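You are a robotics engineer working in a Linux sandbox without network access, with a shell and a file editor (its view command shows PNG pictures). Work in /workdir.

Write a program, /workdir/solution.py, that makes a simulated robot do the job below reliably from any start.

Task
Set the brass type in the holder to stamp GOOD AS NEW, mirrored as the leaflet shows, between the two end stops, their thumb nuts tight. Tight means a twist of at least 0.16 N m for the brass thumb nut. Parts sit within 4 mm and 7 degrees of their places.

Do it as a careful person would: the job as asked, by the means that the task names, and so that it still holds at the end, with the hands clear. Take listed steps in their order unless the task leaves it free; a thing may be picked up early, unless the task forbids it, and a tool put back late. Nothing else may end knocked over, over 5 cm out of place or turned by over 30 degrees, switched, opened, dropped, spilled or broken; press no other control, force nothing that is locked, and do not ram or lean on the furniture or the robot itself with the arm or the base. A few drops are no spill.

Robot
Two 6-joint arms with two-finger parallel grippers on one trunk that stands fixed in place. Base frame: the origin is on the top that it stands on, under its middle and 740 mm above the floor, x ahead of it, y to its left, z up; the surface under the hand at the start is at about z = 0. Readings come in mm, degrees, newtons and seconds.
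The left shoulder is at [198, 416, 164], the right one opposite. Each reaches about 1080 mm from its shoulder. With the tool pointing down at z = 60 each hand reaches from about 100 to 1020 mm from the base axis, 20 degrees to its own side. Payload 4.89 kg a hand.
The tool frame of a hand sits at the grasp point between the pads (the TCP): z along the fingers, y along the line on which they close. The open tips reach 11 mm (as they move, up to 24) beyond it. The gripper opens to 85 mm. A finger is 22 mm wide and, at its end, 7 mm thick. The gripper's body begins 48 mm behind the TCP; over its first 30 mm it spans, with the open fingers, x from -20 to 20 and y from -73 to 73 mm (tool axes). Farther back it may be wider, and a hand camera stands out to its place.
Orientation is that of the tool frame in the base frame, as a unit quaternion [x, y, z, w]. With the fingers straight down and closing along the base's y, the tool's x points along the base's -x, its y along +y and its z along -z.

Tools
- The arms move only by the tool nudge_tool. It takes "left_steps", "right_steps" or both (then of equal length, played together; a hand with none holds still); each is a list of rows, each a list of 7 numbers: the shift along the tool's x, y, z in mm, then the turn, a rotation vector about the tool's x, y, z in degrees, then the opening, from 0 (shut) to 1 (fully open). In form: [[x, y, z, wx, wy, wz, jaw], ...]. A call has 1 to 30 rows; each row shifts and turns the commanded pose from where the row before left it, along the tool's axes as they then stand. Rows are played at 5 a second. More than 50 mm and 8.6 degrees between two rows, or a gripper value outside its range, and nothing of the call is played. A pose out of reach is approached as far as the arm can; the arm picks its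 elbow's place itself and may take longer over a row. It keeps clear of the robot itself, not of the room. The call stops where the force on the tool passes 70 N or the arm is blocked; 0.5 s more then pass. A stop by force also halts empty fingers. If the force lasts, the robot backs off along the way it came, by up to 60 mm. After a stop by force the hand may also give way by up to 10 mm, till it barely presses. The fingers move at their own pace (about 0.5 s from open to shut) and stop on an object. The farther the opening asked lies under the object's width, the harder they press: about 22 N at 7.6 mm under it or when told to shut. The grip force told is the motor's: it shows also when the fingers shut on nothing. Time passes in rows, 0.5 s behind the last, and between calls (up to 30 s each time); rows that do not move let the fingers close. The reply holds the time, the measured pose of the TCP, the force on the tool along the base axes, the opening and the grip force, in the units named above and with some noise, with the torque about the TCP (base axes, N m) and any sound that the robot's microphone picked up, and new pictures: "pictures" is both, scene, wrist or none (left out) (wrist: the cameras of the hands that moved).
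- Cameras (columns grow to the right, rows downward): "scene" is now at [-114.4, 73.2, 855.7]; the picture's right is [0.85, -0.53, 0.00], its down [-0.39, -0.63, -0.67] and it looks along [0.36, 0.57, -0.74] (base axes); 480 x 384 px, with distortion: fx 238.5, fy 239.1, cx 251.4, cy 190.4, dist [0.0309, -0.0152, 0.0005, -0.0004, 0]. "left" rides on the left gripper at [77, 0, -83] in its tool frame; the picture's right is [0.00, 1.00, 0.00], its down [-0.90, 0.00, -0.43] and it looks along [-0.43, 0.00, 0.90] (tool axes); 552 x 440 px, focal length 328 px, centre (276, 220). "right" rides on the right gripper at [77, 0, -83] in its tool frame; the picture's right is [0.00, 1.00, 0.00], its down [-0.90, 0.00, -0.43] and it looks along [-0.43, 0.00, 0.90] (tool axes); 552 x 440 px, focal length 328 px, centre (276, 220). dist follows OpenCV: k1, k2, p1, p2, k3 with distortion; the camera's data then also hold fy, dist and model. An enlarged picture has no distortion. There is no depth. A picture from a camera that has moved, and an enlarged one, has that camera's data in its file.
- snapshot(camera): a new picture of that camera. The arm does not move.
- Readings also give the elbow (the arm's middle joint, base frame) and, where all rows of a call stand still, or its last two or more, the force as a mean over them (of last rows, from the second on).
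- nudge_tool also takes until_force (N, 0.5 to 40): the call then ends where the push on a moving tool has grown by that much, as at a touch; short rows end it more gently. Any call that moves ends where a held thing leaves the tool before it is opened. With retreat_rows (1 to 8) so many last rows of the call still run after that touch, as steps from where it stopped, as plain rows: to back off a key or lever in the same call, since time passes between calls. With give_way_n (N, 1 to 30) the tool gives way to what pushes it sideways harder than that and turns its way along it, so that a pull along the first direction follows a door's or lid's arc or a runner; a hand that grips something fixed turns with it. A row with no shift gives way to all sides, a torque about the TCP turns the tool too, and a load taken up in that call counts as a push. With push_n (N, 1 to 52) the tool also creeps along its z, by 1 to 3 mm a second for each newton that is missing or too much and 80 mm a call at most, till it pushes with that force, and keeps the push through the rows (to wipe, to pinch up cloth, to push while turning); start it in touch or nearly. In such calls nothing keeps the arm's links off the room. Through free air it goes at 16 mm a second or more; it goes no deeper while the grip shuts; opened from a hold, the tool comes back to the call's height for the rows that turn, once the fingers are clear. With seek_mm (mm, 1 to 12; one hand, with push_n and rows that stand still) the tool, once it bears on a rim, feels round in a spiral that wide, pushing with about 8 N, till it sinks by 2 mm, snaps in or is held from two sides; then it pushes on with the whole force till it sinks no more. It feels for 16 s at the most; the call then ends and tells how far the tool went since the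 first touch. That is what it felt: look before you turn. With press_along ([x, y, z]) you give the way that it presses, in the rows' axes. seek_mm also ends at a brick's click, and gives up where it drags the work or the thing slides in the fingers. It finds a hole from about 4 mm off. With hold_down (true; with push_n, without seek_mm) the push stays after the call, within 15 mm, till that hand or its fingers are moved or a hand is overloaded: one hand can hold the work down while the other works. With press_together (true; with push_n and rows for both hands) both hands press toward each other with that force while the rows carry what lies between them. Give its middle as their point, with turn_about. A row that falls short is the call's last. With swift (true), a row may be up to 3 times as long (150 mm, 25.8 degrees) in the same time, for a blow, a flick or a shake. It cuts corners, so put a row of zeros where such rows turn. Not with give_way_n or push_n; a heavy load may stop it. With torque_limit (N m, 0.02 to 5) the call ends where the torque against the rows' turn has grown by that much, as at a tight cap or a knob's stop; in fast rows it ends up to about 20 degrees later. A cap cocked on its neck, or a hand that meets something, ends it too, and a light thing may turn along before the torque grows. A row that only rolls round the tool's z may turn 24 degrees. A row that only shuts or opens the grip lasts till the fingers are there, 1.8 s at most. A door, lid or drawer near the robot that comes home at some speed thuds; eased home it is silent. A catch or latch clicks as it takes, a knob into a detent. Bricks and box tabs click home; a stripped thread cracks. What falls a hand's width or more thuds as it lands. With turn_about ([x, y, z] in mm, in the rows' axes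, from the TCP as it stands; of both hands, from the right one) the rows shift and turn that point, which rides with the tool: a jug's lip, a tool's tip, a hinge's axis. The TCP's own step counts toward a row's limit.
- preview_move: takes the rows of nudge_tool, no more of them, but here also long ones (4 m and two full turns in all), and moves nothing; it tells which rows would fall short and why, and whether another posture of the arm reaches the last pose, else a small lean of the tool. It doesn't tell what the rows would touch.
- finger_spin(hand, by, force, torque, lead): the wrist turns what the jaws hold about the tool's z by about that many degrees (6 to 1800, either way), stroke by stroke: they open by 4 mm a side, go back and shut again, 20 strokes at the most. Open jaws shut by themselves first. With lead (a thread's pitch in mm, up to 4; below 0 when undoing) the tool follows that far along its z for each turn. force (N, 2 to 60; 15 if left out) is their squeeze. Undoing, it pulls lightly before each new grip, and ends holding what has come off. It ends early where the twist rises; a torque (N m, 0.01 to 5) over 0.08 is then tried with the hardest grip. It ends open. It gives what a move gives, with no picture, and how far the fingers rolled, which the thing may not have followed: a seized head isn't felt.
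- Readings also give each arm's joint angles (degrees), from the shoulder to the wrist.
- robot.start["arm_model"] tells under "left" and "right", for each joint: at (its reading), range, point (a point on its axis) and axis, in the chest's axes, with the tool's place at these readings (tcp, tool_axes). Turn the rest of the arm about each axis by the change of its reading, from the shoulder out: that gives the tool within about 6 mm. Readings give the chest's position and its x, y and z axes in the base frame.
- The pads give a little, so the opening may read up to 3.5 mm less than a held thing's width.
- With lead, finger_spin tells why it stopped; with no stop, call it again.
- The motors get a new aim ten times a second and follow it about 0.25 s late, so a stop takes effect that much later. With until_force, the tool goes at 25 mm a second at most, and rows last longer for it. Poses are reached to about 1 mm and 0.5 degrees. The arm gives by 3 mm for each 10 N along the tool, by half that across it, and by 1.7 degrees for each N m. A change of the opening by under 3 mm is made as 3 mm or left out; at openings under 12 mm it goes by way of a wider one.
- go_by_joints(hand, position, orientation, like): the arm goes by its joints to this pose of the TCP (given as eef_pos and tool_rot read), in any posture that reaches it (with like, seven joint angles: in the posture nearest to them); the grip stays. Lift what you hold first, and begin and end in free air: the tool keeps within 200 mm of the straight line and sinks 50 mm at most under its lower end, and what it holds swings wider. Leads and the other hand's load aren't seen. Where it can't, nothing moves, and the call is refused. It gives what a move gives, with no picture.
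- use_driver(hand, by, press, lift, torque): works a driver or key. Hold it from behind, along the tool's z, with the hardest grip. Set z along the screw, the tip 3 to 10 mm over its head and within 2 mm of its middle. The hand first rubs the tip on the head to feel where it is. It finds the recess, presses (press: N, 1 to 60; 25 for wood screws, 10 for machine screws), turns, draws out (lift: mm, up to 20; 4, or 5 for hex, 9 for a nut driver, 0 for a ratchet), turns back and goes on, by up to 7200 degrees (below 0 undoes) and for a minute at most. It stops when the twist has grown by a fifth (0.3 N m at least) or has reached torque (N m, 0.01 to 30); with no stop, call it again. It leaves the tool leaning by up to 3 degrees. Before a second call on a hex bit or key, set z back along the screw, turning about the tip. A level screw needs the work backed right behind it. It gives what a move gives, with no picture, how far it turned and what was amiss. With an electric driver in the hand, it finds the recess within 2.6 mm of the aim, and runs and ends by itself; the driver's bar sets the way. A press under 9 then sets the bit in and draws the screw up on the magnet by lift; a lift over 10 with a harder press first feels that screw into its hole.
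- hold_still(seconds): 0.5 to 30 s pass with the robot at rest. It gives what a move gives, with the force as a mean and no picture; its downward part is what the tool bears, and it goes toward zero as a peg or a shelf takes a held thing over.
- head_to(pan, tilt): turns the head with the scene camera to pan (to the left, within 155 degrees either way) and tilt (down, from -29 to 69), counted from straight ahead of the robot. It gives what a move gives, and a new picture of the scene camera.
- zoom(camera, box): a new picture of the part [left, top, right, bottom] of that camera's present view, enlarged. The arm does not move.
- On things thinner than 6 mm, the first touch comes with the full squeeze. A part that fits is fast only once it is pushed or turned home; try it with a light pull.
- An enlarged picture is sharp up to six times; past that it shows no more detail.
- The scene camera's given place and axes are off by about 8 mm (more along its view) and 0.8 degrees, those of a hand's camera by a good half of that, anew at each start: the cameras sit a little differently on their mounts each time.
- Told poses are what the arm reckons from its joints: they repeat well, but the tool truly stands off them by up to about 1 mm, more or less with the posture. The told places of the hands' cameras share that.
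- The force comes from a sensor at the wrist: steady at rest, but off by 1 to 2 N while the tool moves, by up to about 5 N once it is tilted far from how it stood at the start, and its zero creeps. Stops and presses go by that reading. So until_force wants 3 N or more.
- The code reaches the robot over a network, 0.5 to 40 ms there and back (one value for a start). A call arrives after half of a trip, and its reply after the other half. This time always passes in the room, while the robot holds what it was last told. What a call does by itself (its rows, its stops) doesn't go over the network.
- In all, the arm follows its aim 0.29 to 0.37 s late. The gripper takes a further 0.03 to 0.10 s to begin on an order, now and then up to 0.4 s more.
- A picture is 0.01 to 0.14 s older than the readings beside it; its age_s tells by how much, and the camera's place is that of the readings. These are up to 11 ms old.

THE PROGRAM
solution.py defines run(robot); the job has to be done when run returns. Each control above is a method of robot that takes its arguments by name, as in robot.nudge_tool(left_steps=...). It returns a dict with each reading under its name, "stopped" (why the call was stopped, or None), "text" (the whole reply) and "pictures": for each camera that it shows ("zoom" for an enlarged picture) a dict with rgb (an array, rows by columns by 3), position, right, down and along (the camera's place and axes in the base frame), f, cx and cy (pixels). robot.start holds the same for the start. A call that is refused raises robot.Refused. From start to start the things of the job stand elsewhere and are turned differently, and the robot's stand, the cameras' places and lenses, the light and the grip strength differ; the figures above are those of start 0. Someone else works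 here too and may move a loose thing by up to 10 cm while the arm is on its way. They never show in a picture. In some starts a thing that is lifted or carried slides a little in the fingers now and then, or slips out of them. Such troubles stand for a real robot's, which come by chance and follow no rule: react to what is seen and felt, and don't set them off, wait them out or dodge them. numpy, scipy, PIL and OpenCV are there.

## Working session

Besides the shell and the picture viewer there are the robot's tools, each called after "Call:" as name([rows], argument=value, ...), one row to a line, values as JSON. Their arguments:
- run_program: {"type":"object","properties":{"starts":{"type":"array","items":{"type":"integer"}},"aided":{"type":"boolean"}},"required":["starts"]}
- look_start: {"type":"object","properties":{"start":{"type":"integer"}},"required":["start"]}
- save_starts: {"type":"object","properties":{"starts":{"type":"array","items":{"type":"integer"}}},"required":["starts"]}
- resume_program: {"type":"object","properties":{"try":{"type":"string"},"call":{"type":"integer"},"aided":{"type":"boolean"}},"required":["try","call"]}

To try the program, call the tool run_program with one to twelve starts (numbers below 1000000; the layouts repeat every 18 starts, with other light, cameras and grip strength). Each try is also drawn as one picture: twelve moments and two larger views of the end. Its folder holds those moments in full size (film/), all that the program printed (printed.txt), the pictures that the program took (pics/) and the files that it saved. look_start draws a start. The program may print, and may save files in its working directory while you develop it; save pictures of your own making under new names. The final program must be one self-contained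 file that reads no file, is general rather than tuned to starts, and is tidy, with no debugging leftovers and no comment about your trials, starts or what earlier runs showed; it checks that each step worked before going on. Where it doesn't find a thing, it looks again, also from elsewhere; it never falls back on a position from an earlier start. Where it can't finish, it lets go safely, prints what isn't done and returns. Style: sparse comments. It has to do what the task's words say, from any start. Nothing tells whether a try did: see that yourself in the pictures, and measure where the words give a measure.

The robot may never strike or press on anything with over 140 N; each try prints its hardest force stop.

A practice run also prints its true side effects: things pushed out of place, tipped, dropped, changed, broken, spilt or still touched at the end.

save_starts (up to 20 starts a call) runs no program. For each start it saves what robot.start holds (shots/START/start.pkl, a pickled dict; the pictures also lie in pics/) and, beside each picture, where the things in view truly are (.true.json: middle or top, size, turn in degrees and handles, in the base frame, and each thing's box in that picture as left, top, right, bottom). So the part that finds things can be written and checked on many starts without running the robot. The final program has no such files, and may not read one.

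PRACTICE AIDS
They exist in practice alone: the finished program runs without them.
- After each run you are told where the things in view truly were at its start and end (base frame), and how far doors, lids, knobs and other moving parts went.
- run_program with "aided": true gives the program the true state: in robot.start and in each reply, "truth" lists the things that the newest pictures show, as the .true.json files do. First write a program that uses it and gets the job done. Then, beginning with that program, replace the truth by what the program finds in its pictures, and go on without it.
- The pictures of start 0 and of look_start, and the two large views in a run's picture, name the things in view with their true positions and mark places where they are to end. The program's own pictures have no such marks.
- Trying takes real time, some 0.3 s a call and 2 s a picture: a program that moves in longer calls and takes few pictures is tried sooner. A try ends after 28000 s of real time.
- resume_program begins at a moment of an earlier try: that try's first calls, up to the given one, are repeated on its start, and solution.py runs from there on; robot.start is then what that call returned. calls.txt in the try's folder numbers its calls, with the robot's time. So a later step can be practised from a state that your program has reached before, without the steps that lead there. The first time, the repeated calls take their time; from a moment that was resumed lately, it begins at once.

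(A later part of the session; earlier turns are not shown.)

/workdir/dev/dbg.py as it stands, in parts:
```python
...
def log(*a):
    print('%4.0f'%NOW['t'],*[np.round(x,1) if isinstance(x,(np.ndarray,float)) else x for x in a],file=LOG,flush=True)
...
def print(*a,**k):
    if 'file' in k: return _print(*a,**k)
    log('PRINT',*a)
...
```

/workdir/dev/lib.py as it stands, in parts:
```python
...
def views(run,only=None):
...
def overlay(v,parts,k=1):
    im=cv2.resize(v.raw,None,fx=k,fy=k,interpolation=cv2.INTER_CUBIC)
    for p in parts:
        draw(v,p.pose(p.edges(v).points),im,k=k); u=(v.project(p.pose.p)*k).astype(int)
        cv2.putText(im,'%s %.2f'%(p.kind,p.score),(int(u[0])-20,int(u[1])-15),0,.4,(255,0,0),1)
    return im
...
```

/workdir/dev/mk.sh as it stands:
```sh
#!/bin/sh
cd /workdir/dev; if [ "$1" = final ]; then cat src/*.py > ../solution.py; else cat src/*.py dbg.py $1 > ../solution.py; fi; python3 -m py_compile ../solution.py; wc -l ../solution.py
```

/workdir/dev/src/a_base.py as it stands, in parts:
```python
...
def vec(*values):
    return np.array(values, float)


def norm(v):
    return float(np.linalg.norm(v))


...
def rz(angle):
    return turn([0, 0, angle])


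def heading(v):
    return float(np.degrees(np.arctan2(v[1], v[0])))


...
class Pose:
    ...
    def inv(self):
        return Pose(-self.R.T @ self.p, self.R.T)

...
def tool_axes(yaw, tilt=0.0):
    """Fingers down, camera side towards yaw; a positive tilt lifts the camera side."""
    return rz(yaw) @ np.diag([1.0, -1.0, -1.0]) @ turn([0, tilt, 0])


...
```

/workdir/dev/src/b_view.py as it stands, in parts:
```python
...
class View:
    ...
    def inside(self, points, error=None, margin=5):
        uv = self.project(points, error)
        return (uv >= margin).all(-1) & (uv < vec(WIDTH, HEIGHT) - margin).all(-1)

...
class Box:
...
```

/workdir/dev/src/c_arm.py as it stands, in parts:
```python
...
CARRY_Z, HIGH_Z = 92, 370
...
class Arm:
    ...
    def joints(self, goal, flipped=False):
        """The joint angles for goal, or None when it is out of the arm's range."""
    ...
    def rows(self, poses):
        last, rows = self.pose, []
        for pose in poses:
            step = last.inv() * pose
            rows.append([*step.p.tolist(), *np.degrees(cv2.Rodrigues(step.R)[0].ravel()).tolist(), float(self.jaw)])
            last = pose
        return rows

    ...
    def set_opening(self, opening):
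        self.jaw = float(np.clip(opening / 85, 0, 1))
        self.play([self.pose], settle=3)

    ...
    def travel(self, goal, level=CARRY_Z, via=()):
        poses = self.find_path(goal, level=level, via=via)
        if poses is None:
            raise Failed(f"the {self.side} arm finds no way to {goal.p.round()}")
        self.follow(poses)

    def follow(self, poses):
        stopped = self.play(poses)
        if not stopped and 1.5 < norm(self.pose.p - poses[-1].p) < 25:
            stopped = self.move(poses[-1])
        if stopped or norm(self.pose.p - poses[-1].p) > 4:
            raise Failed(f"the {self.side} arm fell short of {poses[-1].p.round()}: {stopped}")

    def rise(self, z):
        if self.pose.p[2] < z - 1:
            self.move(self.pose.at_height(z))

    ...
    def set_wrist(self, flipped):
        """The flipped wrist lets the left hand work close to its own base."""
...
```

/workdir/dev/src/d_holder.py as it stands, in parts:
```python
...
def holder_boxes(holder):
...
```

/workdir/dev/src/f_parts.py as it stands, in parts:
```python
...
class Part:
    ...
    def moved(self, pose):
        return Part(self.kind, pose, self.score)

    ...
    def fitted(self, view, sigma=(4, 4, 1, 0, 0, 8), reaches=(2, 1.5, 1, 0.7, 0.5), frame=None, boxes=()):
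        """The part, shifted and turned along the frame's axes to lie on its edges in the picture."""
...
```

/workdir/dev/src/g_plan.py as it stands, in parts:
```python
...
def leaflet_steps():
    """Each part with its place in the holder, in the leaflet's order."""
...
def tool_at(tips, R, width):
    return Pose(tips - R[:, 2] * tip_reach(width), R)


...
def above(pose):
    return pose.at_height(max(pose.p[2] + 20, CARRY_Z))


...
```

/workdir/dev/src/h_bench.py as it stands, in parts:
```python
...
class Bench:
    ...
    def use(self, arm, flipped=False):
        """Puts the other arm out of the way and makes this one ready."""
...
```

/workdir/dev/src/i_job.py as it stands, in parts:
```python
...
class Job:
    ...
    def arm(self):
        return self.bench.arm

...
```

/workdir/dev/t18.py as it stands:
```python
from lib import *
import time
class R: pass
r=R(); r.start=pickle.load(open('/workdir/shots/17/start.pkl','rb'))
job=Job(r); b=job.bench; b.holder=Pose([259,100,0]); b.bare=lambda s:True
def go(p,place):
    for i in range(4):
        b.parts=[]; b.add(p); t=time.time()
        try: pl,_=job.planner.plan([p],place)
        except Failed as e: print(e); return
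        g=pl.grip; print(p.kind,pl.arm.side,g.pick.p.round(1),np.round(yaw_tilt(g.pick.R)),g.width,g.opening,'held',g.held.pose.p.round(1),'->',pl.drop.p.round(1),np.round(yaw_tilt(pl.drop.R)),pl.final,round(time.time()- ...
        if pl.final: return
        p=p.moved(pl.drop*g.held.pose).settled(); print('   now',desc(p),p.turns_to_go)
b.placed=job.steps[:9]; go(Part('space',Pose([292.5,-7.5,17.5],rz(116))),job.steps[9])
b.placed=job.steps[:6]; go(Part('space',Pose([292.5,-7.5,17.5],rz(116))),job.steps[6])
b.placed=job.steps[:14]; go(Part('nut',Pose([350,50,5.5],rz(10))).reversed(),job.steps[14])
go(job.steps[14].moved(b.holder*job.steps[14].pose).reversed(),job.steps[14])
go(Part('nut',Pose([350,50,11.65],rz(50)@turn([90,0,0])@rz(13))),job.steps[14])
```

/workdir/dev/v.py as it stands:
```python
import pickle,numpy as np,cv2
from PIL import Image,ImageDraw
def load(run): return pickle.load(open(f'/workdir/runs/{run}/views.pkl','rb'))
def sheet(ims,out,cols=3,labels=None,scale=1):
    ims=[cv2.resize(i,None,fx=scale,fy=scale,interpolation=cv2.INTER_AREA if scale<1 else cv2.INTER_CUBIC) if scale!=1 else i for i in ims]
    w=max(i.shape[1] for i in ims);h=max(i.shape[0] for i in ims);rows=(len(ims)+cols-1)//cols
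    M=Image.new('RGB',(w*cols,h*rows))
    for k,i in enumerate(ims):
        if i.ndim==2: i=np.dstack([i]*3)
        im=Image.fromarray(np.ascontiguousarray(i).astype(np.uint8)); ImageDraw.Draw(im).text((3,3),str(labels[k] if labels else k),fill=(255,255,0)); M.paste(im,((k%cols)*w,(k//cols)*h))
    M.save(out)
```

View /workdir/runs/019_start27/pics/000_scene.png

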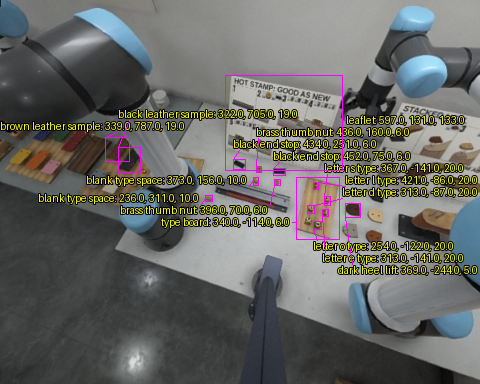

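```bash
cd /workdir; ls runs | tr '\n' ' '; ls runs/018_start27/pics | head -5; ls runs/018_start27/pics | wc -l;  grep -h "survey" runs/*_start9/log.txt | cut -c1-900
```

```text
002_start5 003_start5 004_start5 005_start0 006_start5 007_start14 008_start2 008_start5 008_start8 009_start5 010_start2 010_start8 011_start11 011_start3 011_start4 011_start8 012_start11 012_start3 012_start4 012_start8 013_start11 014_start1 014_start12 014_start13 014_start7 014_start9 015_start0 015_start11 015_start3 015_start4 015_start6 015_start8 016_start10 016_start14 016_start15 016_start16 016_start17 016_start3 016_start8 017_start8 018_start14 018_start17 018_start19 018_start20 018_start23 018_start25 018_start27 018_start3 018_start30 018_start31 018_start8 019_start27 000_left.json
000_left.png
000_right.json
000_right.png
000_scene.json
316
  63 survey E(312.5,-141.7,19.8|-0 h23 s0.90)3 S(366.7,-141.4,19.7|-0 h23 s0.82)4 D(312.4,-87.8,19.8|-0 h23 s1.05)4 O(253.7,-123.0,19.7|-84 h23 s0.97)4 L(420.8,-86.9,19.5|0 h23 s1.05)4 M(257.5,-88.6,19.8|-0 h23 s0.87)4 stop(451.1,74.3,5.5|14 h11 s0.92)3 nut(616.8,197.2,11.7|0 h23 s0.64)1 space(235.6,310.8,9.2|-269 h19 s0.83)4 nut(435.4,159.7,5.9|-102 h11 s0.94)5 stop(433.9,250.3,5.1|-193 h11 s0.92)3 I(312.3,428.4,19.5|9 h23 s0.85)4 space(372.5,155.1,9.2|59 h19 s0.90)2 nut(395.7,69.2,5.8|12 h11 s0.89)1 W(242.0,454.7,19.5|-157 h23 s0.96)2 N(205.3,411.2,19.6|8 h23 s0.93)2 A(196.7,464.8,19.6|9 h23 s0.89)1 G(258.7,419.9,19.6|9 h23 s1.05)4 O(303.6,481.7,19.6|-171 h23 s0.89)2
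```

```bash
cd /workdir/dev; ls; cat lib.py; cat t19.py
```

```text
ba0.py
cal.py
cal_008_start2.pkl
cal_008_start5.pkl
cal_008_start8.pkl
dbg.py
ed.py
fing.py
fing2.py
geo.py
gly.pkl
gly.py
gly2.py
gly3.py
glyphs.txt
lg.sh
lib.py
m1.png
m2.png
mk.sh
mont.py
polys.pkl
show.py
src
t1.py
t10.py
t11.py
t12.py
t13.py
t14.py
t15.py
t16.py
t17.py
t18.py
t19.py
t2.py
t3.py
t4.py
t5.py
t6.py
t7.py
t8.py
t9.py
v.py
x0.py
x1.py
x2.py
x3.py
import glob,pickle,json
exec(''.join(open(f).read() for f in sorted(glob.glob('/workdir/dev/src/*.py'))))
from v import sheet
class FakeArm:
    def __init__(s,side='left'): s.side=side; s.mount_error=np.zeros(6); s.white=np.ones(3,np.float32); s.width=85
def views(run,only=None):
    V=pickle.load(open(glob.glob(f'/workdir/runs/{run}*/views.pkl')[0],'rb')); out=[]
    for i,v in enumerate(V):
        if only and not (v['tag'] in only or i in only): continue
        if 'jpg' in v: v['rgb']=cv2.imdecode(v['jpg'],1)
        a=FakeArm(v['side']); a.width=v['w']; a.mount_error=v['mount']; a.white=v['white']; a.pose=Pose(v['position'],np.column_stack([v[k] for k in('right','down','along')]))*MOUNT.inv(); w=View(v,a); w.d=v; w.tag=v['tag']; w.n=i; out.append(w)
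        w.holder=Pose(*v['holder']) if 'holder' in v else None
        w.found=[Part(k,Pose(p,R),s) for k,p,R,s in v.get('found',[])]; w.expected=[Part(k,Pose(p,R),s) for k,p,R,s in v.get('expected',[])]
    return out
def draw(view,P,im=None,col=(0,255,0),k=1):
    im=cv2.resize(view.raw,None,fx=k,fy=k,interpolation=cv2.INTER_CUBIC) if im is None else im
    for u in (view.project(P)+.5)*k:
        if abs(u).max()<5000: cv2.circle(im,(int(u[0]),int(u[1])),1 if k>1 else 0,col,-1)
    return im

def overlay(v,parts,k=1):
    im=cv2.resize(v.raw,None,fx=k,fy=k,interpolation=cv2.INTER_CUBIC)
    for p in parts:
        draw(v,p.pose(p.edges(v).points),im,k=k); u=(v.project(p.pose.p)*k).astype(int)
        cv2.putText(im,'%s %.2f'%(p.kind,p.score),(int(u[0])-20,int(u[1])-15),0,.4,(255,0,0),1)
    return im
def desc(p): return '%s(%.0f,%.0f,%.1f|%.0f h%.0f s%.2f)'%(p.kind,*p.pose.p,p.pose.yaw,p.height,p.score)
exec(open('t18.py').read().split('b.placed=job')[0])
b.placed=job.steps[:9]; P=job.planner; hand=P.hands()[0]
p=b.add(Part('space',Pose([292.5,-7.5,17.5],rz(116))))
g=next(P.grips(p,hand,1)); 
for tool,part in itertools.islice(P.drops(hand,g.held),3): print(desc(part),part.upright,[len(P.direct(part,job.steps[9],h)) for h in P.hands()])
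for p in (Part('nut',Pose([350,50,11.65],rz(50)@turn([90,0,0])@rz(13))),Part('A',Pose([350,50,10.5],rz(20)@turn([0,90,0])))):
    b.parts=[]; b.add(p); pts=b.obstacles(p)
    for rank,twin,Rm,width,et,turns in P.ways_to_grip(p)[:5]:
        print(p.kind,round(rank),np.round(yaw_tilt(Rm)),width,round(et),turns,P.reaches(hand,tool_at(p.pose.p,Rm,width)),P.grip_with(twin,Rm,width,et,pts,(55,999)))
```

```bash
cd /workdir/dev; cat t18.py; cat x3.py | head -40; cat > x4.py <<'E'

def _run(robot):
    b=Bench(robot); R,L=b.arms
    for a in b.arms: a.rise(HIGH_Z)
    b.use(R)
    R.set_opening(30)
    A=vec(197,465,20)
    def prev(arm,poses):
        keep = np.unique(np.linspace(0, len(poses) - 1, 30).round().astype(int))
        t=robot.preview_move(**{arm.side + "_steps": arm.rows([poses[i] for i in keep])})["text"]
        return t
    def table(arm,P,tilts,full=False):
        for yaw in (9,99,189,279):
            out=[]
            for tilt in tilts:
                pick=tool_at(P,tool_axes(yaw,tilt),21)
                path=arm.path(above(pick))
                if not path: out.append('%d:range'%tilt); continue
                t=prev(arm,path+[pick])
                out.append('%d:%s'%(tilt,'no' if 'fall short' in t else 'OK'))
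                if full and tilt==0: log(t[:500])
            log(arm.side,P,yaw,*out)
    R.travel(Pose([330,400,150],tool_axes(90)),150)
    table(R,A,(-45,-35,-25,-15,0,15,25,35,45),True)
    for d in (10,20,30): table(R,A+[d,0,0],(-25,-15,0,15,25))
    log(L.q)
    for sw in (120,170,190,210):
        try:
            L.follow([Pose([*(L.base + (rz(a) @ [450, 0, 0])[:2]), 400], tool_axes(a + 160)) for a in np.linspace(heading(L.pose.p[:2]-L.base)%360,sw,10)])
        except Failed as e: log(e)
        log('left q',L.q)
        table(R,A,(-25,-15,0,15,25))
        if sw==170: break
E
./mk.sh x4.py
```

```text
from lib import *
import time
class R: pass
r=R(); r.start=pickle.load(open('/workdir/shots/17/start.pkl','rb'))
job=Job(r); b=job.bench; b.holder=Pose([259,100,0]); b.bare=lambda s:True
def go(p,place):
    for i in range(4):
        b.parts=[]; b.add(p); t=time.time()
        try: pl,_=job.planner.plan([p],place)
        except Failed as e: print(e); return
        g=pl.grip; print(p.kind,pl.arm.side,g.pick.p.round(1),np.round(yaw_tilt(g.pick.R)),g.width,g.opening,'held',g.held.pose.p.round(1),'->',pl.drop.p.round(1),np.round(yaw_tilt(pl.drop.R)),pl.final,round(time.time()-t,1),flush=True)
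        if pl.final: return
        p=p.moved(pl.drop*g.held.pose).settled(); print('   now',desc(p),p.turns_to_go)
b.placed=job.steps[:9]; go(Part('space',Pose([292.5,-7.5,17.5],rz(116))),job.steps[9])
b.placed=job.steps[:6]; go(Part('space',Pose([292.5,-7.5,17.5],rz(116))),job.steps[6])
b.placed=job.steps[:14]; go(Part('nut',Pose([350,50,5.5],rz(10))).reversed(),job.steps[14])
go(job.steps[14].moved(b.holder*job.steps[14].pose).reversed(),job.steps[14])
go(Part('nut',Pose([350,50,11.65],rz(50)@turn([90,0,0])@rz(13))),job.steps[14])

def _run(robot):
    job=Job(robot); b=job.bench
    for a in b.arms: a.rise(HIGH_Z)
    b.find_holder(); b.survey([p.kind for p in job.steps],STATIONS)
    rng=np.random.default_rng(int(abs(b.holder.p[1])*100))
    for i in (0,2,3,4,5):
        job.do_step(job.steps[i]); b.placed.append(job.steps[i])
    for kind in ('S','E','L','M','I','W','space','nut','stop'):
      try:
        NOW['step']='drop'+kind
        place=Part(kind,Pose([0,-10,FLOOR_Z+SIZES[kind][2]/2])); plan=None
        if not b.candidates(kind): continue
        for _ in range(4):
            plan=job.fetch(place)
            if plan: break
        if not plan: continue
        arm=job.arm
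        goal=Pose(b.holder([rng.uniform(-25,25),rng.uniform(-140,60),CARRY_Z]),plan.drop.R)
        if kind in 'LI': goal=Pose(arm.pose.p+[*rng.uniform(-60,60,2),0],arm.pose.R)
        path=arm.find_path(goal)
        if not path: path=[arm.pose]
        if len(path)>20: arm.play(path[:-15]); path=path[-15:]
        rows=arm.rows(path+[path[-1]]*3); k=max(len(path)-rng.integers(0,3),0)
        for r in rows[k:]: r[6]=0.5
        arm.jaw=0.5; arm.read(robot.nudge_tool(**{arm.side+'_steps':rows})); job.held=None
        log('dropped',kind,arm.pose.p); lost=arm.pose.p
        b.look_from(overhead(*lost[:2],300))
        def shot(f):
            r=f(); return r
        r=robot.snapshot(camera=arm.side); NOW['truth']=r.get('truth'); View(r['pictures'][arm.side],arm); VIEWS[-1].update(tag='over',holder=(job.holder.p,job.holder.R),parts=[pd(p) for p in b.parts],lost=lost)
        name={'space':'space','nut':'thumb nut','stop':'end stop'}.get(kind,'letter %s '%kind.lower())
        TT=r.get('truth') or []
        if isinstance(TT,dict): TT=TT.get('things') or next(iter(TT.values()))
        if isinstance(TT,dict): TT=TT.get('things',[])
        T=[t for t in TT if name in t['name']]
        if not T: log('no truth',str(r.get('truth'))[:300]); continue
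        t=min(T,key=lambda t:norm(np.array(t['centre'])[:2]-lost[:2])); log(t); p=np.array(t['centre'],float)
        VIEWS[-1].update(p=p)
        for yaw in (270,180,90,0):
2116 ../solution.py
```

Call:
run_program(starts=[27])

```text
start 27: the program ran to its end; ended at 22 s after 90 calls; force stops 0; side effects: none; picture: runs/020_start27/film.png
truly, at the start (base frame, mm): letter o type middle [254.0, -122.0, 20.0], turned 5.0 degrees; letter d type middle [313.0, -87.0, 20.0], turned -90.0 degrees; blank type space middle [236.0, 311.0, 10.0], turned 1.0 degrees; letter s type middle [367.0, -141.0, 20.0], turned -90.0 degrees; blank type space middle [373.0, 156.0, 10.0], turned -31.0 degrees; letter e type middle [313.0, -141.0, 20.0], turned -90.0 degrees; black end stop middle [452.0, 75.0, 6.0], turned -76.0 degrees; black end stop middle [434.0, 251.0, 6.0], turned 77.0 degrees; brass thumb nut middle [396.0, 70.0, 6.0], turned -66.0 degrees; brass thumb nut middle [436.0, 160.0, 6.0], turned -118.0 degrees; letter l type middle [421.0, -86.0, 20.0], turned -90.0 degrees; brown leather sample middle [339.0, 787.0, 19.0], turned -90.0 degrees; black leather sample middle [322.0, 705.0, 19.0], turned -90.0 degrees; leaflet middle [597.0, 131.0, 133.0], turned -89.0 degrees; dark heel lift middle [369.0, -244.0, 5.0], turned -80.0 degrees; type board middle [340.0, -114.0, 6.0], turned -90.0 degrees
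truly, at the end (base frame, mm): letter g type middle [259.0, 420.0, 20.0], turned -81.0 degrees; letter o type middle [304.0, 482.0, 20.0], turned -81.0 degrees; blank type space middle [236.0, 311.0, 10.0], turned 1.0 degrees; letter a type middle [197.0, 465.0, 20.0], turned -81.0 degrees; blank type space middle [373.0, 156.0, 10.0], turned -31.0 degrees; letter n type middle [205.0, 412.0, 20.0], turned -81.0 degrees; letter w type middle [242.0, 455.0, 20.0], turned 113.0 degrees; black end stop middle [452.0, 75.0, 6.0], turned -76.0 degrees; black end stop middle [434.0, 251.0, 6.0], turned 77.0 degrees; brass thumb nut middle [396.0, 70.0, 6.0], turned -66.0 degrees; brass thumb nut middle [436.0, 160.0, 6.0], turned -118.0 degrees; letter i type middle [312.0, 429.0, 20.0], turned -81.0 degrees; type board middle [281.0, 451.0, 6.0], turned -81.0 degrees; brass binding bar middle [349.0, 623.0, 12.0], turned -90.0 degrees; knurled cap nut middle [269.0, 623.0, 15.0], turned -90.0 degrees; black leather sample middle [322.0, 705.0, 19.0], turned -90.0 degrees
```

```bash
cd /workdir; cat runs/020_start27/log.txt | cut -c1-600
```

```text
  10 parked left
  16 right hand would fall short: row 22, 23, 24, 25, 26, 27, 28, 29, 30 (row 22: the arm would meet the robot's body; short by 5.0 mm and 10.0 degrees; no clear posture reaches the last pose from here; it does with the tool turned by [15.0, 2.0, 0.0] degrees about the base axes)
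  16 right [197. 465.  20.] 9 -45:range -35:range -25:range -15:range 0:no 15:no 25:no 35:no 45:no
  16 right hand would fall short: row 3, 4, 5 (row 3: the arm would meet the robot's body; short by 24.0 mm and 1.0 degrees; no clear posture reaches the last pose from here; it does with the tool turned by [18.0, 24.0, 0.0] degrees about the base axes)
  16 right [197. 465.  20.] 99 -45:range -35:range -25:range -15:range 0:no 15:no 25:no 35:no 45:no
  16 right hand would fall short: row 11, 12, 13, 14, 15 (row 11: the arm would meet the other arm; short by 7.0 mm and 5.0 degrees; no clear posture reaches the last pose from here; it does with the tool turned by [18.0, 24.0, 0.0] degrees about the base axes)
  16 right [197. 465.  20.] 189 -45:no -35:no -25:no -15:no 0:no 15:range 25:range 35:range 45:range
  16 right hand would fall short: row 21, 22, 23, 24, 25, 26, 27, 28, 29, 30 (row 21: the arm would meet the robot's body; short by 5.0 mm and 6.0 degrees; no clear posture reaches the last pose from here; it does with the tool turned by [18.0, 24.0, 0.0] degrees about the base axes)
  16 right [197. 465.  20.] 279 -45:no -35:no -25:no -15:no 0:no 15:range 25:range 35:range 45:range
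  16 right [207. 465.  20.] 9 -25:range -15:range 0:no 15:no 25:no
  16 right [207. 465.  20.] 99 -25:range -15:range 0:no 15:no 25:no
  16 right [207. 465.  20.] 189 -25:no -15:no 0:no 15:range 25:range
  16 right [207. 465.  20.] 279 -25:no -15:no 0:no 15:range 25:range
  16 right [217. 465.  20.] 9 -25:range -15:range 0:no 15:no 25:no
  16 right [217. 465.  20.] 99 -25:range -15:range 0:no 15:OK 25:OK
  16 right [217. 465.  20.] 189 -25:no -15:no 0:no 15:range 25:range
  16 right [217. 465.  20.] 279 -25:OK -15:OK 0:no 15:range 25:range
  16 right [227. 465.  20.] 9 -25:range -15:range 0:no 15:no 25:no
  16 right [227. 465.  20.] 99 -25:range -15:range 0:no 15:OK 25:OK
  16 right [227. 465.  20.] 189 -25:no -15:no 0:no 15:range 25:range
  16 right [227. 465.  20.] 279 -25:OK -15:OK 0:no 15:range 25:range
  16 [-167.4   -7.9   89.3   81.5   90.2  -37. ]
  20 left q [-137.1   -8.    89.7   81.8   90.2  -37.2]
  20 right [197. 465.  20.] 9 -25:range -15:range 0:no 15:no 25:no
  20 right [197. 465.  20.] 99 -25:range -15:range 0:no 15:no 25:no
  20 right [197. 465.  20.] 189 -25:no -15:no 0:no 15:range 25:range
  20 right [197. 465.  20.] 279 -25:no -15:no 0:no 15:range 25:range
  22 the left arm fell short of [-383.  498.  400.]: None
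  22 left q [-169.8   -7.8   89.5   81.8   90.   -37.2]
  22 right [197. 465.  20.] 9 -25:range -15:range 0:no 15:no 25:no
  22 right [197. 465.  20.] 99 -25:range -15:range 0:no 15:no 25:no
  22 right [197. 465.  20.] 189 -25:no -15:no 0:no 15:range 25:range
  22 right [197. 465.  20.] 279 -25:no -15:no 0:no 15:range 25:range
  22 end real 38.3 0
```

```bash
cd /workdir/dev; cat > x4.py <<'E'

def _run(robot):
    b=Bench(robot); R,L=b.arms
    for a in b.arms: a.rise(HIGH_Z)
    b.use(L)
    L.set_opening(30)
    def prev(arm,poses):
        keep = np.unique(np.linspace(0, len(poses) - 1, 30).round().astype(int))
        t=robot.preview_move(**{arm.side + "_steps": arm.rows([poses[i] for i in keep])})["text"]
        return t
    def table(arm,P,yaw,tilts,full=False):
        out=[]
        for tilt in tilts:
            pick=tool_at(P,tool_axes(yaw,tilt),21)
            path=arm.path(above(pick))
            if not path: out.append('%d:range'%tilt); continue
            t=prev(arm,path+[pick])
            q=arm.joints(pick,arm.flipped)
            out.append('%d:%s'%(tilt,'no' if 'fall short' in t else 'OK'))
            if full and 'fall short' in t: log('      ',tilt,q,t[27:260])
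        log(arm.side,arm.flipped,P,yaw,*out)
    for flipped in (False,True):
        L.travel(Pose([400,450,130],tool_axes(180)),130)
        L.set_wrist(flipped)
        L.travel(Pose([360,450,110],tool_axes(180)),110)
        for P in (vec(197,465,20),vec(205,412,20)):
            table(L,P,189,(15,20,25,30,35,40,45,55),True)
            table(L,P,9,(-20,-25,-30,-35))
            table(L,P,150,(25,35,45,55))
            table(L,P,220,(25,35,45,55))
        for r in (110,125,160,180,200,220):
            table(L,vec(60+r,420,10),180,(10,20,30,40,50,60))
E
./mk.sh x4.py
```

```text
2115 ../solution.py
```

Call:
run_program(starts=[27])

```text
start 27: the program ran to its end; ended at 32 s after 126 calls; force stops 0; side effects: none; picture: runs/021_start27/film.png
truly, at the start (base frame, mm): letter o type middle [254.0, -122.0, 20.0], turned 5.0 degrees; letter d type middle [313.0, -87.0, 20.0], turned -90.0 degrees; blank type space middle [236.0, 311.0, 10.0], turned 1.0 degrees; letter s type middle [367.0, -141.0, 20.0], turned -90.0 degrees; blank type space middle [373.0, 156.0, 10.0], turned -31.0 degrees; letter e type middle [313.0, -141.0, 20.0], turned -90.0 degrees; black end stop middle [452.0, 75.0, 6.0], turned -76.0 degrees; black end stop middle [434.0, 251.0, 6.0], turned 77.0 degrees; brass thumb nut middle [396.0, 70.0, 6.0], turned -66.0 degrees; brass thumb nut middle [436.0, 160.0, 6.0], turned -118.0 degrees; letter l type middle [421.0, -86.0, 20.0], turned -90.0 degrees; brown leather sample middle [339.0, 787.0, 19.0], turned -90.0 degrees; black leather sample middle [322.0, 705.0, 19.0], turned -90.0 degrees; leaflet middle [597.0, 131.0, 133.0], turned -89.0 degrees; dark heel lift middle [369.0, -244.0, 5.0],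 turned -80.0 degrees; type board middle [340.0, -114.0, 6.0], turned -90.0 degrees
truly, at the end (base frame, mm): letter o type middle [254.0, -122.0, 20.0], turned 5.0 degrees; letter d type middle [313.0, -87.0, 20.0], turned -90.0 degrees; letter s type middle [367.0, -141.0, 20.0], turned -90.0 degrees; blank type space middle [373.0, 156.0, 10.0], turned -31.0 degrees; letter e type middle [313.0, -141.0, 20.0], turned -90.0 degrees; black end stop middle [452.0, 75.0, 6.0], turned -76.0 degrees; black end stop middle [434.0, 251.0, 6.0], turned 77.0 degrees; brass thumb nut middle [396.0, 70.0, 6.0], turned -66.0 degrees; brass thumb nut middle [436.0, 160.0, 6.0], turned -118.0 degrees; type board middle [281.0, 451.0, 6.0], turned -81.0 degrees; brass binding bar middle [349.0, 623.0, 12.0], turned -90.0 degrees; knurled cap nut middle [269.0, 623.0, 15.0], turned -90.0 degrees; black leather sample middle [322.0, 705.0, 19.0], turned -90.0 degrees; sample board middle [254.0, 705.0, 8.0], turned -90.0 degrees; cream leather sample middle [162.0, 705.0, 19.0], turned -90.0 degrees; brown leather sample middle [339.0, 787.0, 19.0], turned -90.0 degrees
```

```bash
cd /workdir; cat runs/021_start27/log.txt | cut -c1-330
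```

```text
   5 parked right
  11        15 [-54.4 -40.3 159.7 108.7 100.6 -44.3]  row 4 (row 4: the arm would meet the robot's body; short by 12.0 mm and 5.0 degrees; no clear posture reaches the last pose from here; it does with the tool turned by [-12.0, 9.0, 3.0] degrees about the base axes)
  11 left False [197. 465.  20.] 189 15:no 20:OK 25:OK 30:OK 35:OK 40:OK 45:OK 55:OK
  11 left False [197. 465.  20.] 9 -20:OK -25:OK -30:OK -35:OK
  11 left False [197. 465.  20.] 150 25:OK 35:OK 45:OK 55:OK
  11 left False [197. 465.  20.] 220 25:no 35:OK 45:OK 55:OK
  11        15 [-39.8 -40.6 159.1 105.5  97.6 -29.9]  row 4, 5 (row 4: the arm would meet the robot's body; short by 5.0 mm and 2.0 degrees; no clear posture reaches the last pose from here; it does with the tool turned by [-12.0, 9.0, 3.0] degrees about the base axes)
  11        20 [-36.3 -31.7 156.7 107.   99.  -25.8]  row 5 (row 5: the arm would meet the robot's body; short by 25.0 mm and 0.0 degrees; no clear posture reaches the last pose from here; it does with the tool turned by [-11.0, 9.0, 4.0] degrees about the base axes)
  11 left False [205. 412.  20.] 189 15:no 20:no 25:OK 30:OK 35:OK 40:OK 45:OK 55:OK
  11 left False [205. 412.  20.] 9 -20:OK -25:OK -30:OK -35:OK
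  11 left False [205. 412.  20.] 150 25:OK 35:OK 45:OK 55:OK
  11 left False [205. 412.  20.] 220 25:no 35:no 45:OK 55:OK
  11 left False [170. 420.  10.] 180 10:no 20:no 30:no 40:no 50:no 60:OK
  11 left False [185. 420.  10.] 180 10:no 20:no 30:OK 40:OK 50:OK 60:OK
  11 left False [220. 420.  10.] 180 10:no 20:OK 30:OK 40:OK 50:OK 60:OK
  11 left False [240. 420.  10.] 180 10:no 20:OK 30:OK 40:OK 50:OK 60:OK
  11 left False [260. 420.  10.] 180 10:OK 20:OK 30:OK 40:OK 50:OK 60:OK
  11 left False [280. 420.  10.] 180 10:OK 20:OK 30:OK 40:OK 50:OK 60:OK
  31        15 [ -54.4    6.4  140.2  -44.  -100.6  135.7]  row 4, 6 (row 4: the arm would meet the robot's body; short by 5.0 mm and 2.0 degrees; no clear posture reaches the last pose from here; it does with the tool turned by [-12.0, 9.0, 3.0] degrees about the base axes)
  31 left True [197. 465.  20.] 189 15:no 20:OK 25:OK 30:OK 35:range 40:range 45:range 55:range
  31 left True [197. 465.  20.] 9 -20:OK -25:OK -30:OK -35:range
  31 left True [197. 465.  20.] 150 25:OK 35:OK 45:OK 55:range
  31 left True [197. 465.  20.] 220 25:no 35:range 45:range 55:range
  31        15 [-39.8   7.1 140.4 -45.4 -97.6 150.1]  row 4, 5 (row 4: the arm would meet the robot's body; short by 5.0 mm and 2.0 degrees; no clear posture reaches the last pose from here; it does with the tool turned by [-12.0, 9.0, 3.0] degrees about the base axes)
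  31 left True [205. 412.  20.] 189 15:no 20:OK 25:OK 30:range 35:range 40:range 45:range 55:range
  31 left True [205. 412.  20.] 9 -20:OK -25:OK -30:range -35:range
  31 left True [205. 412.  20.] 150 25:OK 35:OK 45:range 55:range
  31 left True [205. 412.  20.] 220 25:no 35:range 45:range 55:range
  31 left True [170. 420.  10.] 180 10:no 20:no 30:no 40:range 50:range 60:range
  31 left True [185. 420.  10.] 180 10:no 20:no 30:OK 40:range 50:range 60:range
  31 left True [220. 420.  10.] 180 10:no 20:OK 30:range 40:range 50:range 60:range
  31 left True [240. 420.  10.] 180 10:OK 20:OK 30:range 40:range 50:range 60:range
  31 left True [260. 420.  10.] 180 10:OK 20:OK 30:range 40:range 50:range 60:range
  31 left True [280. 420.  10.] 180 10:OK 20:OK 30:range 40:range 50:range 60:range
  31 end real 26.1 0
```

```bash
cd /workdir; free -m; cat /sys/fs/cgroup/memory.events /sys/fs/cgroup/memory.peak /sys/fs/cgroup/memory.max 2>/dev/null; sed -n '/== step 1nut/,/== step 2G/p' runs/018_start19/log.txt | cut -c1-200;  sed -n '/== step 11E/,/== step 12W/p' runs/018_start19/log.txt | cut -c1-200; for s in 17 19 25 8; do tail -4 runs/018_start$s/log.txt | cut -c1-200; done
```

```text
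               total        used        free      shared  buff/cache   available
Mem:            3984         361        3500          13         352        3623
Swap:              0           0           0
 100 == step 1nut
 101 plan left  (446.9,105.0,26.8|168,0.0) 35.3 -> (310.2,16.7,59.8|-90,0.0) 
 104 look v40 nut(446.9,105.0,5.1|78 h11 s0.95) -> nut(447.0,103.9,6.4|78 h11 s0.88)
 104 plan left  (447.0,103.9,26.8|168,0.0) 35.3 -> (310.2,16.7,59.8|-90,0.0) 
 106 FAILED take the nut has been moved
 106 PRINT the nut has been moved
 108 plan left  (390.8,73.8,26.8|192,0.0) 35.3 -> (310.2,16.7,59.8|-90,0.0) 
 110 look v42 nut(390.8,73.8,5.5|12 h11 s0.92) -> nut(389.8,74.2,6.5|12 h11 s0.86)
 110 plan left  (389.8,74.2,26.8|192,0.0) 35.3 -> (310.2,16.7,59.8|-90,0.0) 
 116 took v43 23.0 [ 0.3 -0.  21.3] s0.87 [ 0.5 -0.2  0.4]
 120 STOP stopped in row 8 (left hand): the held thing left the tool; the commanded pose is now the measured one
 120 PRINT the nut slipped out of the fingers
 128 search nut [331.4  44.9  72.7] -> nut(360.3,3.8,5.8|-216 h11 s1.00)
 128 plan left  (450.1,10.2,26.8|192,0.0) 35.3 -> (310.2,16.7,59.8|-90,0.0) 
 134 look v52 nut(450.1,10.2,5.6|12 h11 s0.86) -> nut(450.3,9.5,6.6|12 h11 s0.91)
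 134 plan left  (450.3,9.5,26.8|192,0.0) 35.3 -> (310.2,16.7,59.8|-90,0.0) 
 140 took v53 22.4 [ 0.9  0.  21.9] s0.93 [ 0.4 -0.1  0.4]
 145 held [ 1.   0.  20.8] s0.96 [ 0.1  0.  -1.1 -0.   0.2 -0. ]
 145 holder v54 [308.2 149.8   0. ] 0.1 share 0.93 [ 0.2 -0.3 -0.3  0. ]
 150 lower 1.4 [-0.3 -0.6  1.4] [-0.4  0.6  0.9]
 297 STOP the twist at the wrist rose to the torque asked for
 307 check v55 True nut(308.4,16.1,39.6|0 h11 s0.83) [-0.  -0.5  1.1 -0.   0.  -0. ]
 307 == step 2G
 619 == step 11E
 619 plan right  (245.1,-141.8,44.3|-83,0.0) 33.0 -> (310.1,216.9,58.3|-90,0.0) 
 622 look v92 E(245.7,-146.8,19.7|7 h23 s0.66) -> E(247.4,-145.8,20.1|7 h23 s0.92)
 622 plan right  (246.8,-140.9,44.3|-83,0.0) 33.0 -> (310.1,216.9,58.3|-90,0.0) 
 628 took v93 21.1 [ 5.1 -0.  24.9] s0.90 [0.  0.1 0.2]
 629 STOP stopped in row 4 (right hand): the held thing left the tool; the commanded pose is now the measured one
 629 PRINT the E slipped out of the fingers
 656 parked right
 673 locate v102-105 [ 368.3 -237.    14. ] E(379.0,-238.0,10.6|-50 h22 s0.00) tilt 74
 691 parked left
 706 parked right
 728 locate v106-109 [ 279.1 -327.4   14. ] E(283.0,-321.0,11.1|56 h18 s0.05) tilt 96
 755 locate v110-113 [310.5  19.1  35. ] E(309.8,15.9,35.7|-187 h29 s0.26) tilt 78
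 787 locate v114-117 [353.1   3.8  14. ] E(361.1,4.7,5.3|-137 h23 s0.17) tilt 101
 836 search E [ 246.9 -145.8   66.9] -> E(250.8,-138.5,19.6|9 h23 s1.00)
 836 plan left  (250.0,-133.6,44.3|99,0.0) 33.0 -> (310.1,216.9,58.3|90,0.0) 
 847 look v142 E(250.8,-138.5,19.6|9 h23 s1.00) -> E(251.9,-138.5,19.7|10 h23 s0.86)
 847 plan left  (251.1,-133.6,44.3|100,0.0) 33.0 -> (310.1,216.9,58.3|90,0.0) 
 854 took v143 20.8 [-4.6  0.  25.3] s0.77 [ 0.3 -0.1  0. ]
 859 held [-4.  -0.1 24.3] s0.67 [ 0.6 -0.1 -1.  -0.   0.2 -0. ]
 859 holder v144 [308.5 149.9   0. ] 0.1 share 1.00 [0.1 0.1 0.2 0. ]
 868 lower 1.1 [ 0.1 -0.4  1.1] [0.5 0.2 1. ]
 871 released (308.3,216.8,59.6|90,-0.5)
 874 check v145 True E(308.3,211.9,33.6|-0 h23 s0.74) [-0.2  0.   0.1  0.   0.  -0.1]
 874 == step 12W
1028 holder v111 [258.9  99.9   0. ] 0.2 share 0.95 [-0.  -0.  -0.3  0. ]
1028 holder v112 [259.   99.9   0. ] 0.2 share 1.00 [ 0.1 -0.   0.1 -0. ]
1028 PRINT the last look does not show the stop in its place
1028 end real 2970.4 113
1141 holder v162 [307.8 149.9   0. ] 0.1 share 0.92 [-0.   0.1  0.1 -0. ]
1141 holder v163 [308.  149.9   0. ] 0.1 share 1.00 [ 0.1 -0.   0.5 -0. ]
1141 PRINT the last look does not show the stop in its place
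1141 end real 3056.7 164
 955 holder v103 [309.4 149.8   0. ] -0.0 share 0.97 [ 0.2  0.4 -0.1  0.1]
 955 holder v104 [309.5 149.8   0. ] -0.1 share 1.00 [ 0.1 -0.   0.1 -0. ]
 955 PRINT the last look does not show the stop in its place
 955 end real 2740.4 105
 967 check v115 True stop(259.2,-20.0,27.5|-0 h11 s0.44) [-0.1  0.6  0.  -0.   0.  -0.5]
 967 holder v116 [259.2  99.7   0. ] 0.1 share 1.00 [ 0.1 -0.  -0.1 -0. ]
 967 PRINT the last look does not show the space in its place
 967 end real 2908.2 117
```

```bash
cd /workdir/dev; cat show.py; python3 show.py 018_start19 4 0.8 94 95 96 97 98 99 100 101
```

```text
from lib import *
import sys
run=sys.argv[1]; only=[int(a) if a.isdigit() else a for a in sys.argv[4:]]
V=views(run,only); ims=[]
for v in V:
    im=overlay(v,v.found)
    if v.holder and v.tag in('aim',): draw(v,v.holder(in_sight(v,holder_edges(),v.holder,holder_boxes(v.holder)).points),im,(255,0,255))
    ims.append(im)
sheet(ims,'m1.png',int(sys.argv[2]),['%d %s %s'%(v.n,v.tag,v.d['step']) for v in V],float(sys.argv[3]))
```

View /workdir/dev/m1.png

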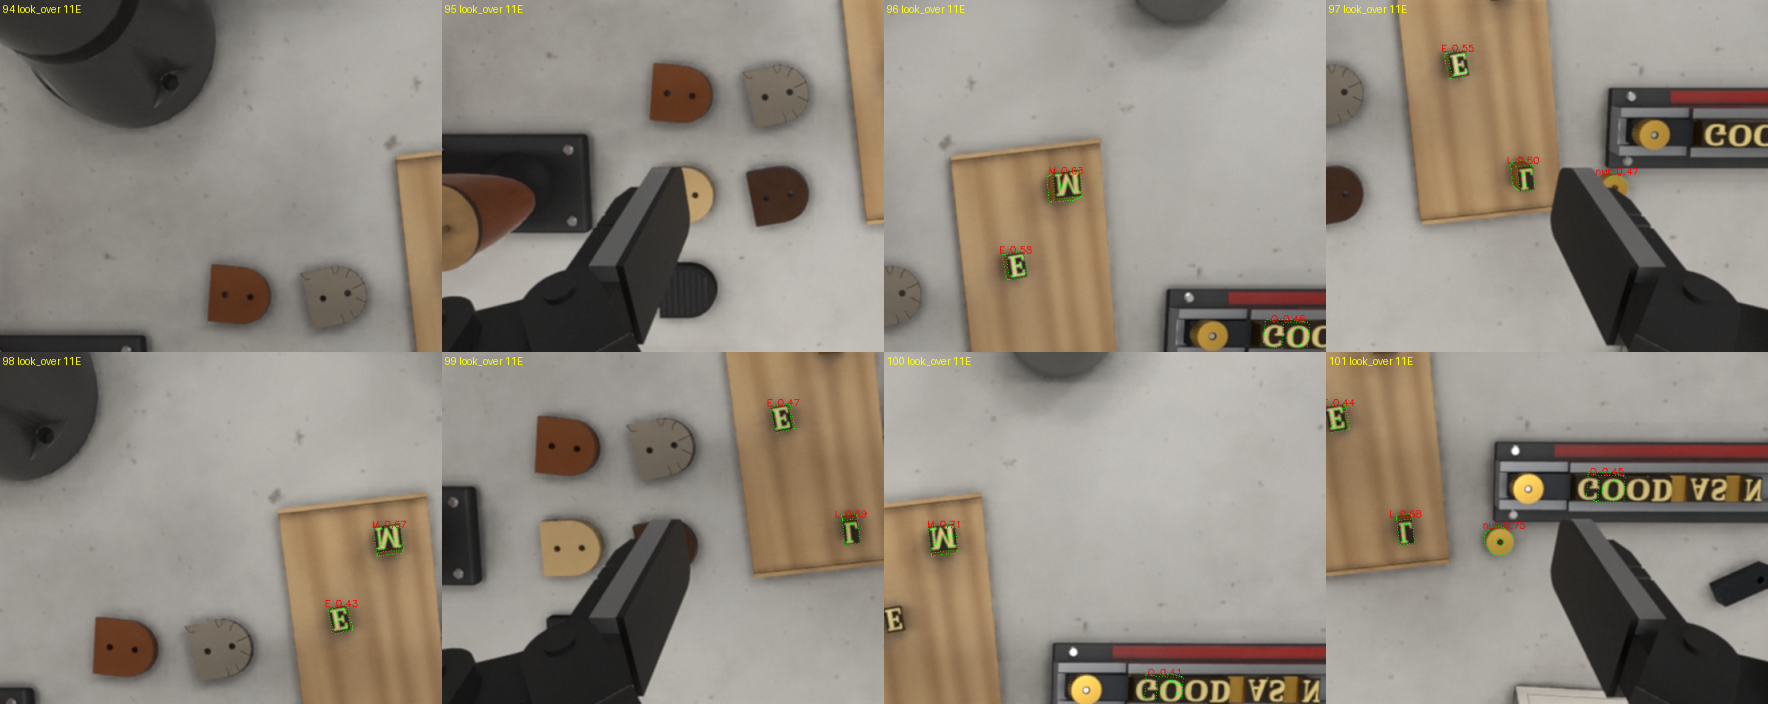

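```bash
cd /workdir/dev; cat > t20.py <<'E'
from lib import *
import sys
ims=[];lab=[]
for run in sys.argv[1:]:
    V=views(run,['inspect']); steps=leaflet_steps(); best={}
    for v in V:
        H=v.holder; out=[]
        for i,place in enumerate(steps):
            part=place.moved(H*place.pose)
            if not v.inside(part.pose.p): continue
            others=[Box(H*p.pose,p.size-0.5) for p in steps if p is not place]
            s=part.fitted(v,(1,3,1,0,0,3),frame=H.R,boxes=others+holder_boxes(H))
            off=(H*place.pose).inv()*s.pose
            best.setdefault(i,[]).append('%.2f/%.1f'%(s.score,norm(off.p)))
            if place.kind in('stop','space'): out.append(s)
        ims.append(overlay(v,out)); lab.append(run+' %d'%v.n)
    print(run,*['%s:%s'%(steps[i].kind,','.join(b)) for i,b in sorted(best.items())])
sheet(ims[:12],'m1.png',4,lab[:12],0.8)
E
timeout 200 python3 t20.py 018_start17 018_start8 018_start25 018_start19
```

```text
018_start17 stop:0.20/0.5,0.28/1.0 nut:0.94/0.9,0.93/0.9 G:1.08/0.6,0.00/0.6,0.91/0.4,0.00/0.5 O:1.01/0.5,0.96/0.5,0.78/0.6,0.80/0.6 O:0.99/0.7,0.91/0.8 D:0.03/0.9,1.03/0.8,0.93/0.8 space:0.28/0.6,0.50/0.6,0.63/0.4 A:0.86/1.1,0.94/0.8,0.68/0.8 S:0.97/1.3,0.93/1.1,0.79/1.2 space:0.43/1.6 N:0.89/1.1 E:0.96/0.9,0.95/1.4 W:0.16/0.9,1.09/1.2 stop:0.40/0.3 nut:0.94/1.0
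018_start8 stop:0.20/0.6,0.44/0.6 nut:0.86/0.8,0.37/0.8 G:1.10/0.5,0.00/0.4,1.05/0.6,0.00/0.4 O:1.04/0.2,1.08/0.2,0.85/0.3,0.88/0.4 O:0.93/0.6,0.71/0.7 D:0.02/0.3,0.03/0.4,0.94/0.2,0.82/0.5 space:0.25/0.9,0.38/1.3,0.49/0.9,0.63/0.8 A:0.98/0.5,0.78/0.6,0.88/0.3,0.71/0.4 S:0.80/0.9,0.88/0.4,0.30/0.9,0.26/0.8 space:0.13/1.5,0.07/0.3 N:1.01/0.8,0.91/0.3 E:0.98/0.8,1.03/0.5,0.89/0.4,0.97/0.6 W:0.07/1.4,0.92/1.1,0.09/0.8,0.83/1.1 stop:0.40/1.7,0.50/0.9 nut:0.95/0.8,0.85/0.9
018_start25 stop:0.24/1.3,0.34/0.5 nut:0.93/1.0,0.87/0.9 G:0.95/0.4,0.00/0.4,0.98/0.5,0.00/0.5 O:1.08/0.2,1.05/0.2,0.85/0.2,0.82/0.2 O:0.95/0.7,0.88/0.6 D:0.02/1.7,1.05/0.6,0.90/0.5 space:0.60/2.2,0.54/1.2,0.65/1.0 A:0.98/0.4,0.94/0.5,0.79/0.4 S:0.81/0.6,0.53/0.5,0.33/0.4 space:0.43/1.3 N:1.04/0.7 E:0.85/0.6,0.99/0.7 W:0.13/0.8,1.00/0.7 stop:0.42/1.4 nut:0.90/0.8
018_start19 stop:0.24/1.5,0.34/0.3 nut:0.90/1.0,0.91/0.9 G:0.98/0.3,0.00/0.5,0.92/0.6,0.00/0.6 O:1.08/0.4,0.98/0.3,0.79/0.2,0.84/0.3 O:0.99/0.4,0.75/0.6 D:0.02/0.7,0.94/0.7,0.81/0.7 space:0.45/2.3,0.46/1.5,0.75/0.4 A:0.92/1.1,0.88/0.7,0.84/0.8 S:0.92/0.7,0.92/0.4,0.74/0.5 space:0.38/1.3 N:0.81/0.7 E:0.94/0.3,1.05/0.2 W:0.10/0.6,0.88/0.6 stop:0.44/1.5 nut:0.94/0.9
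```

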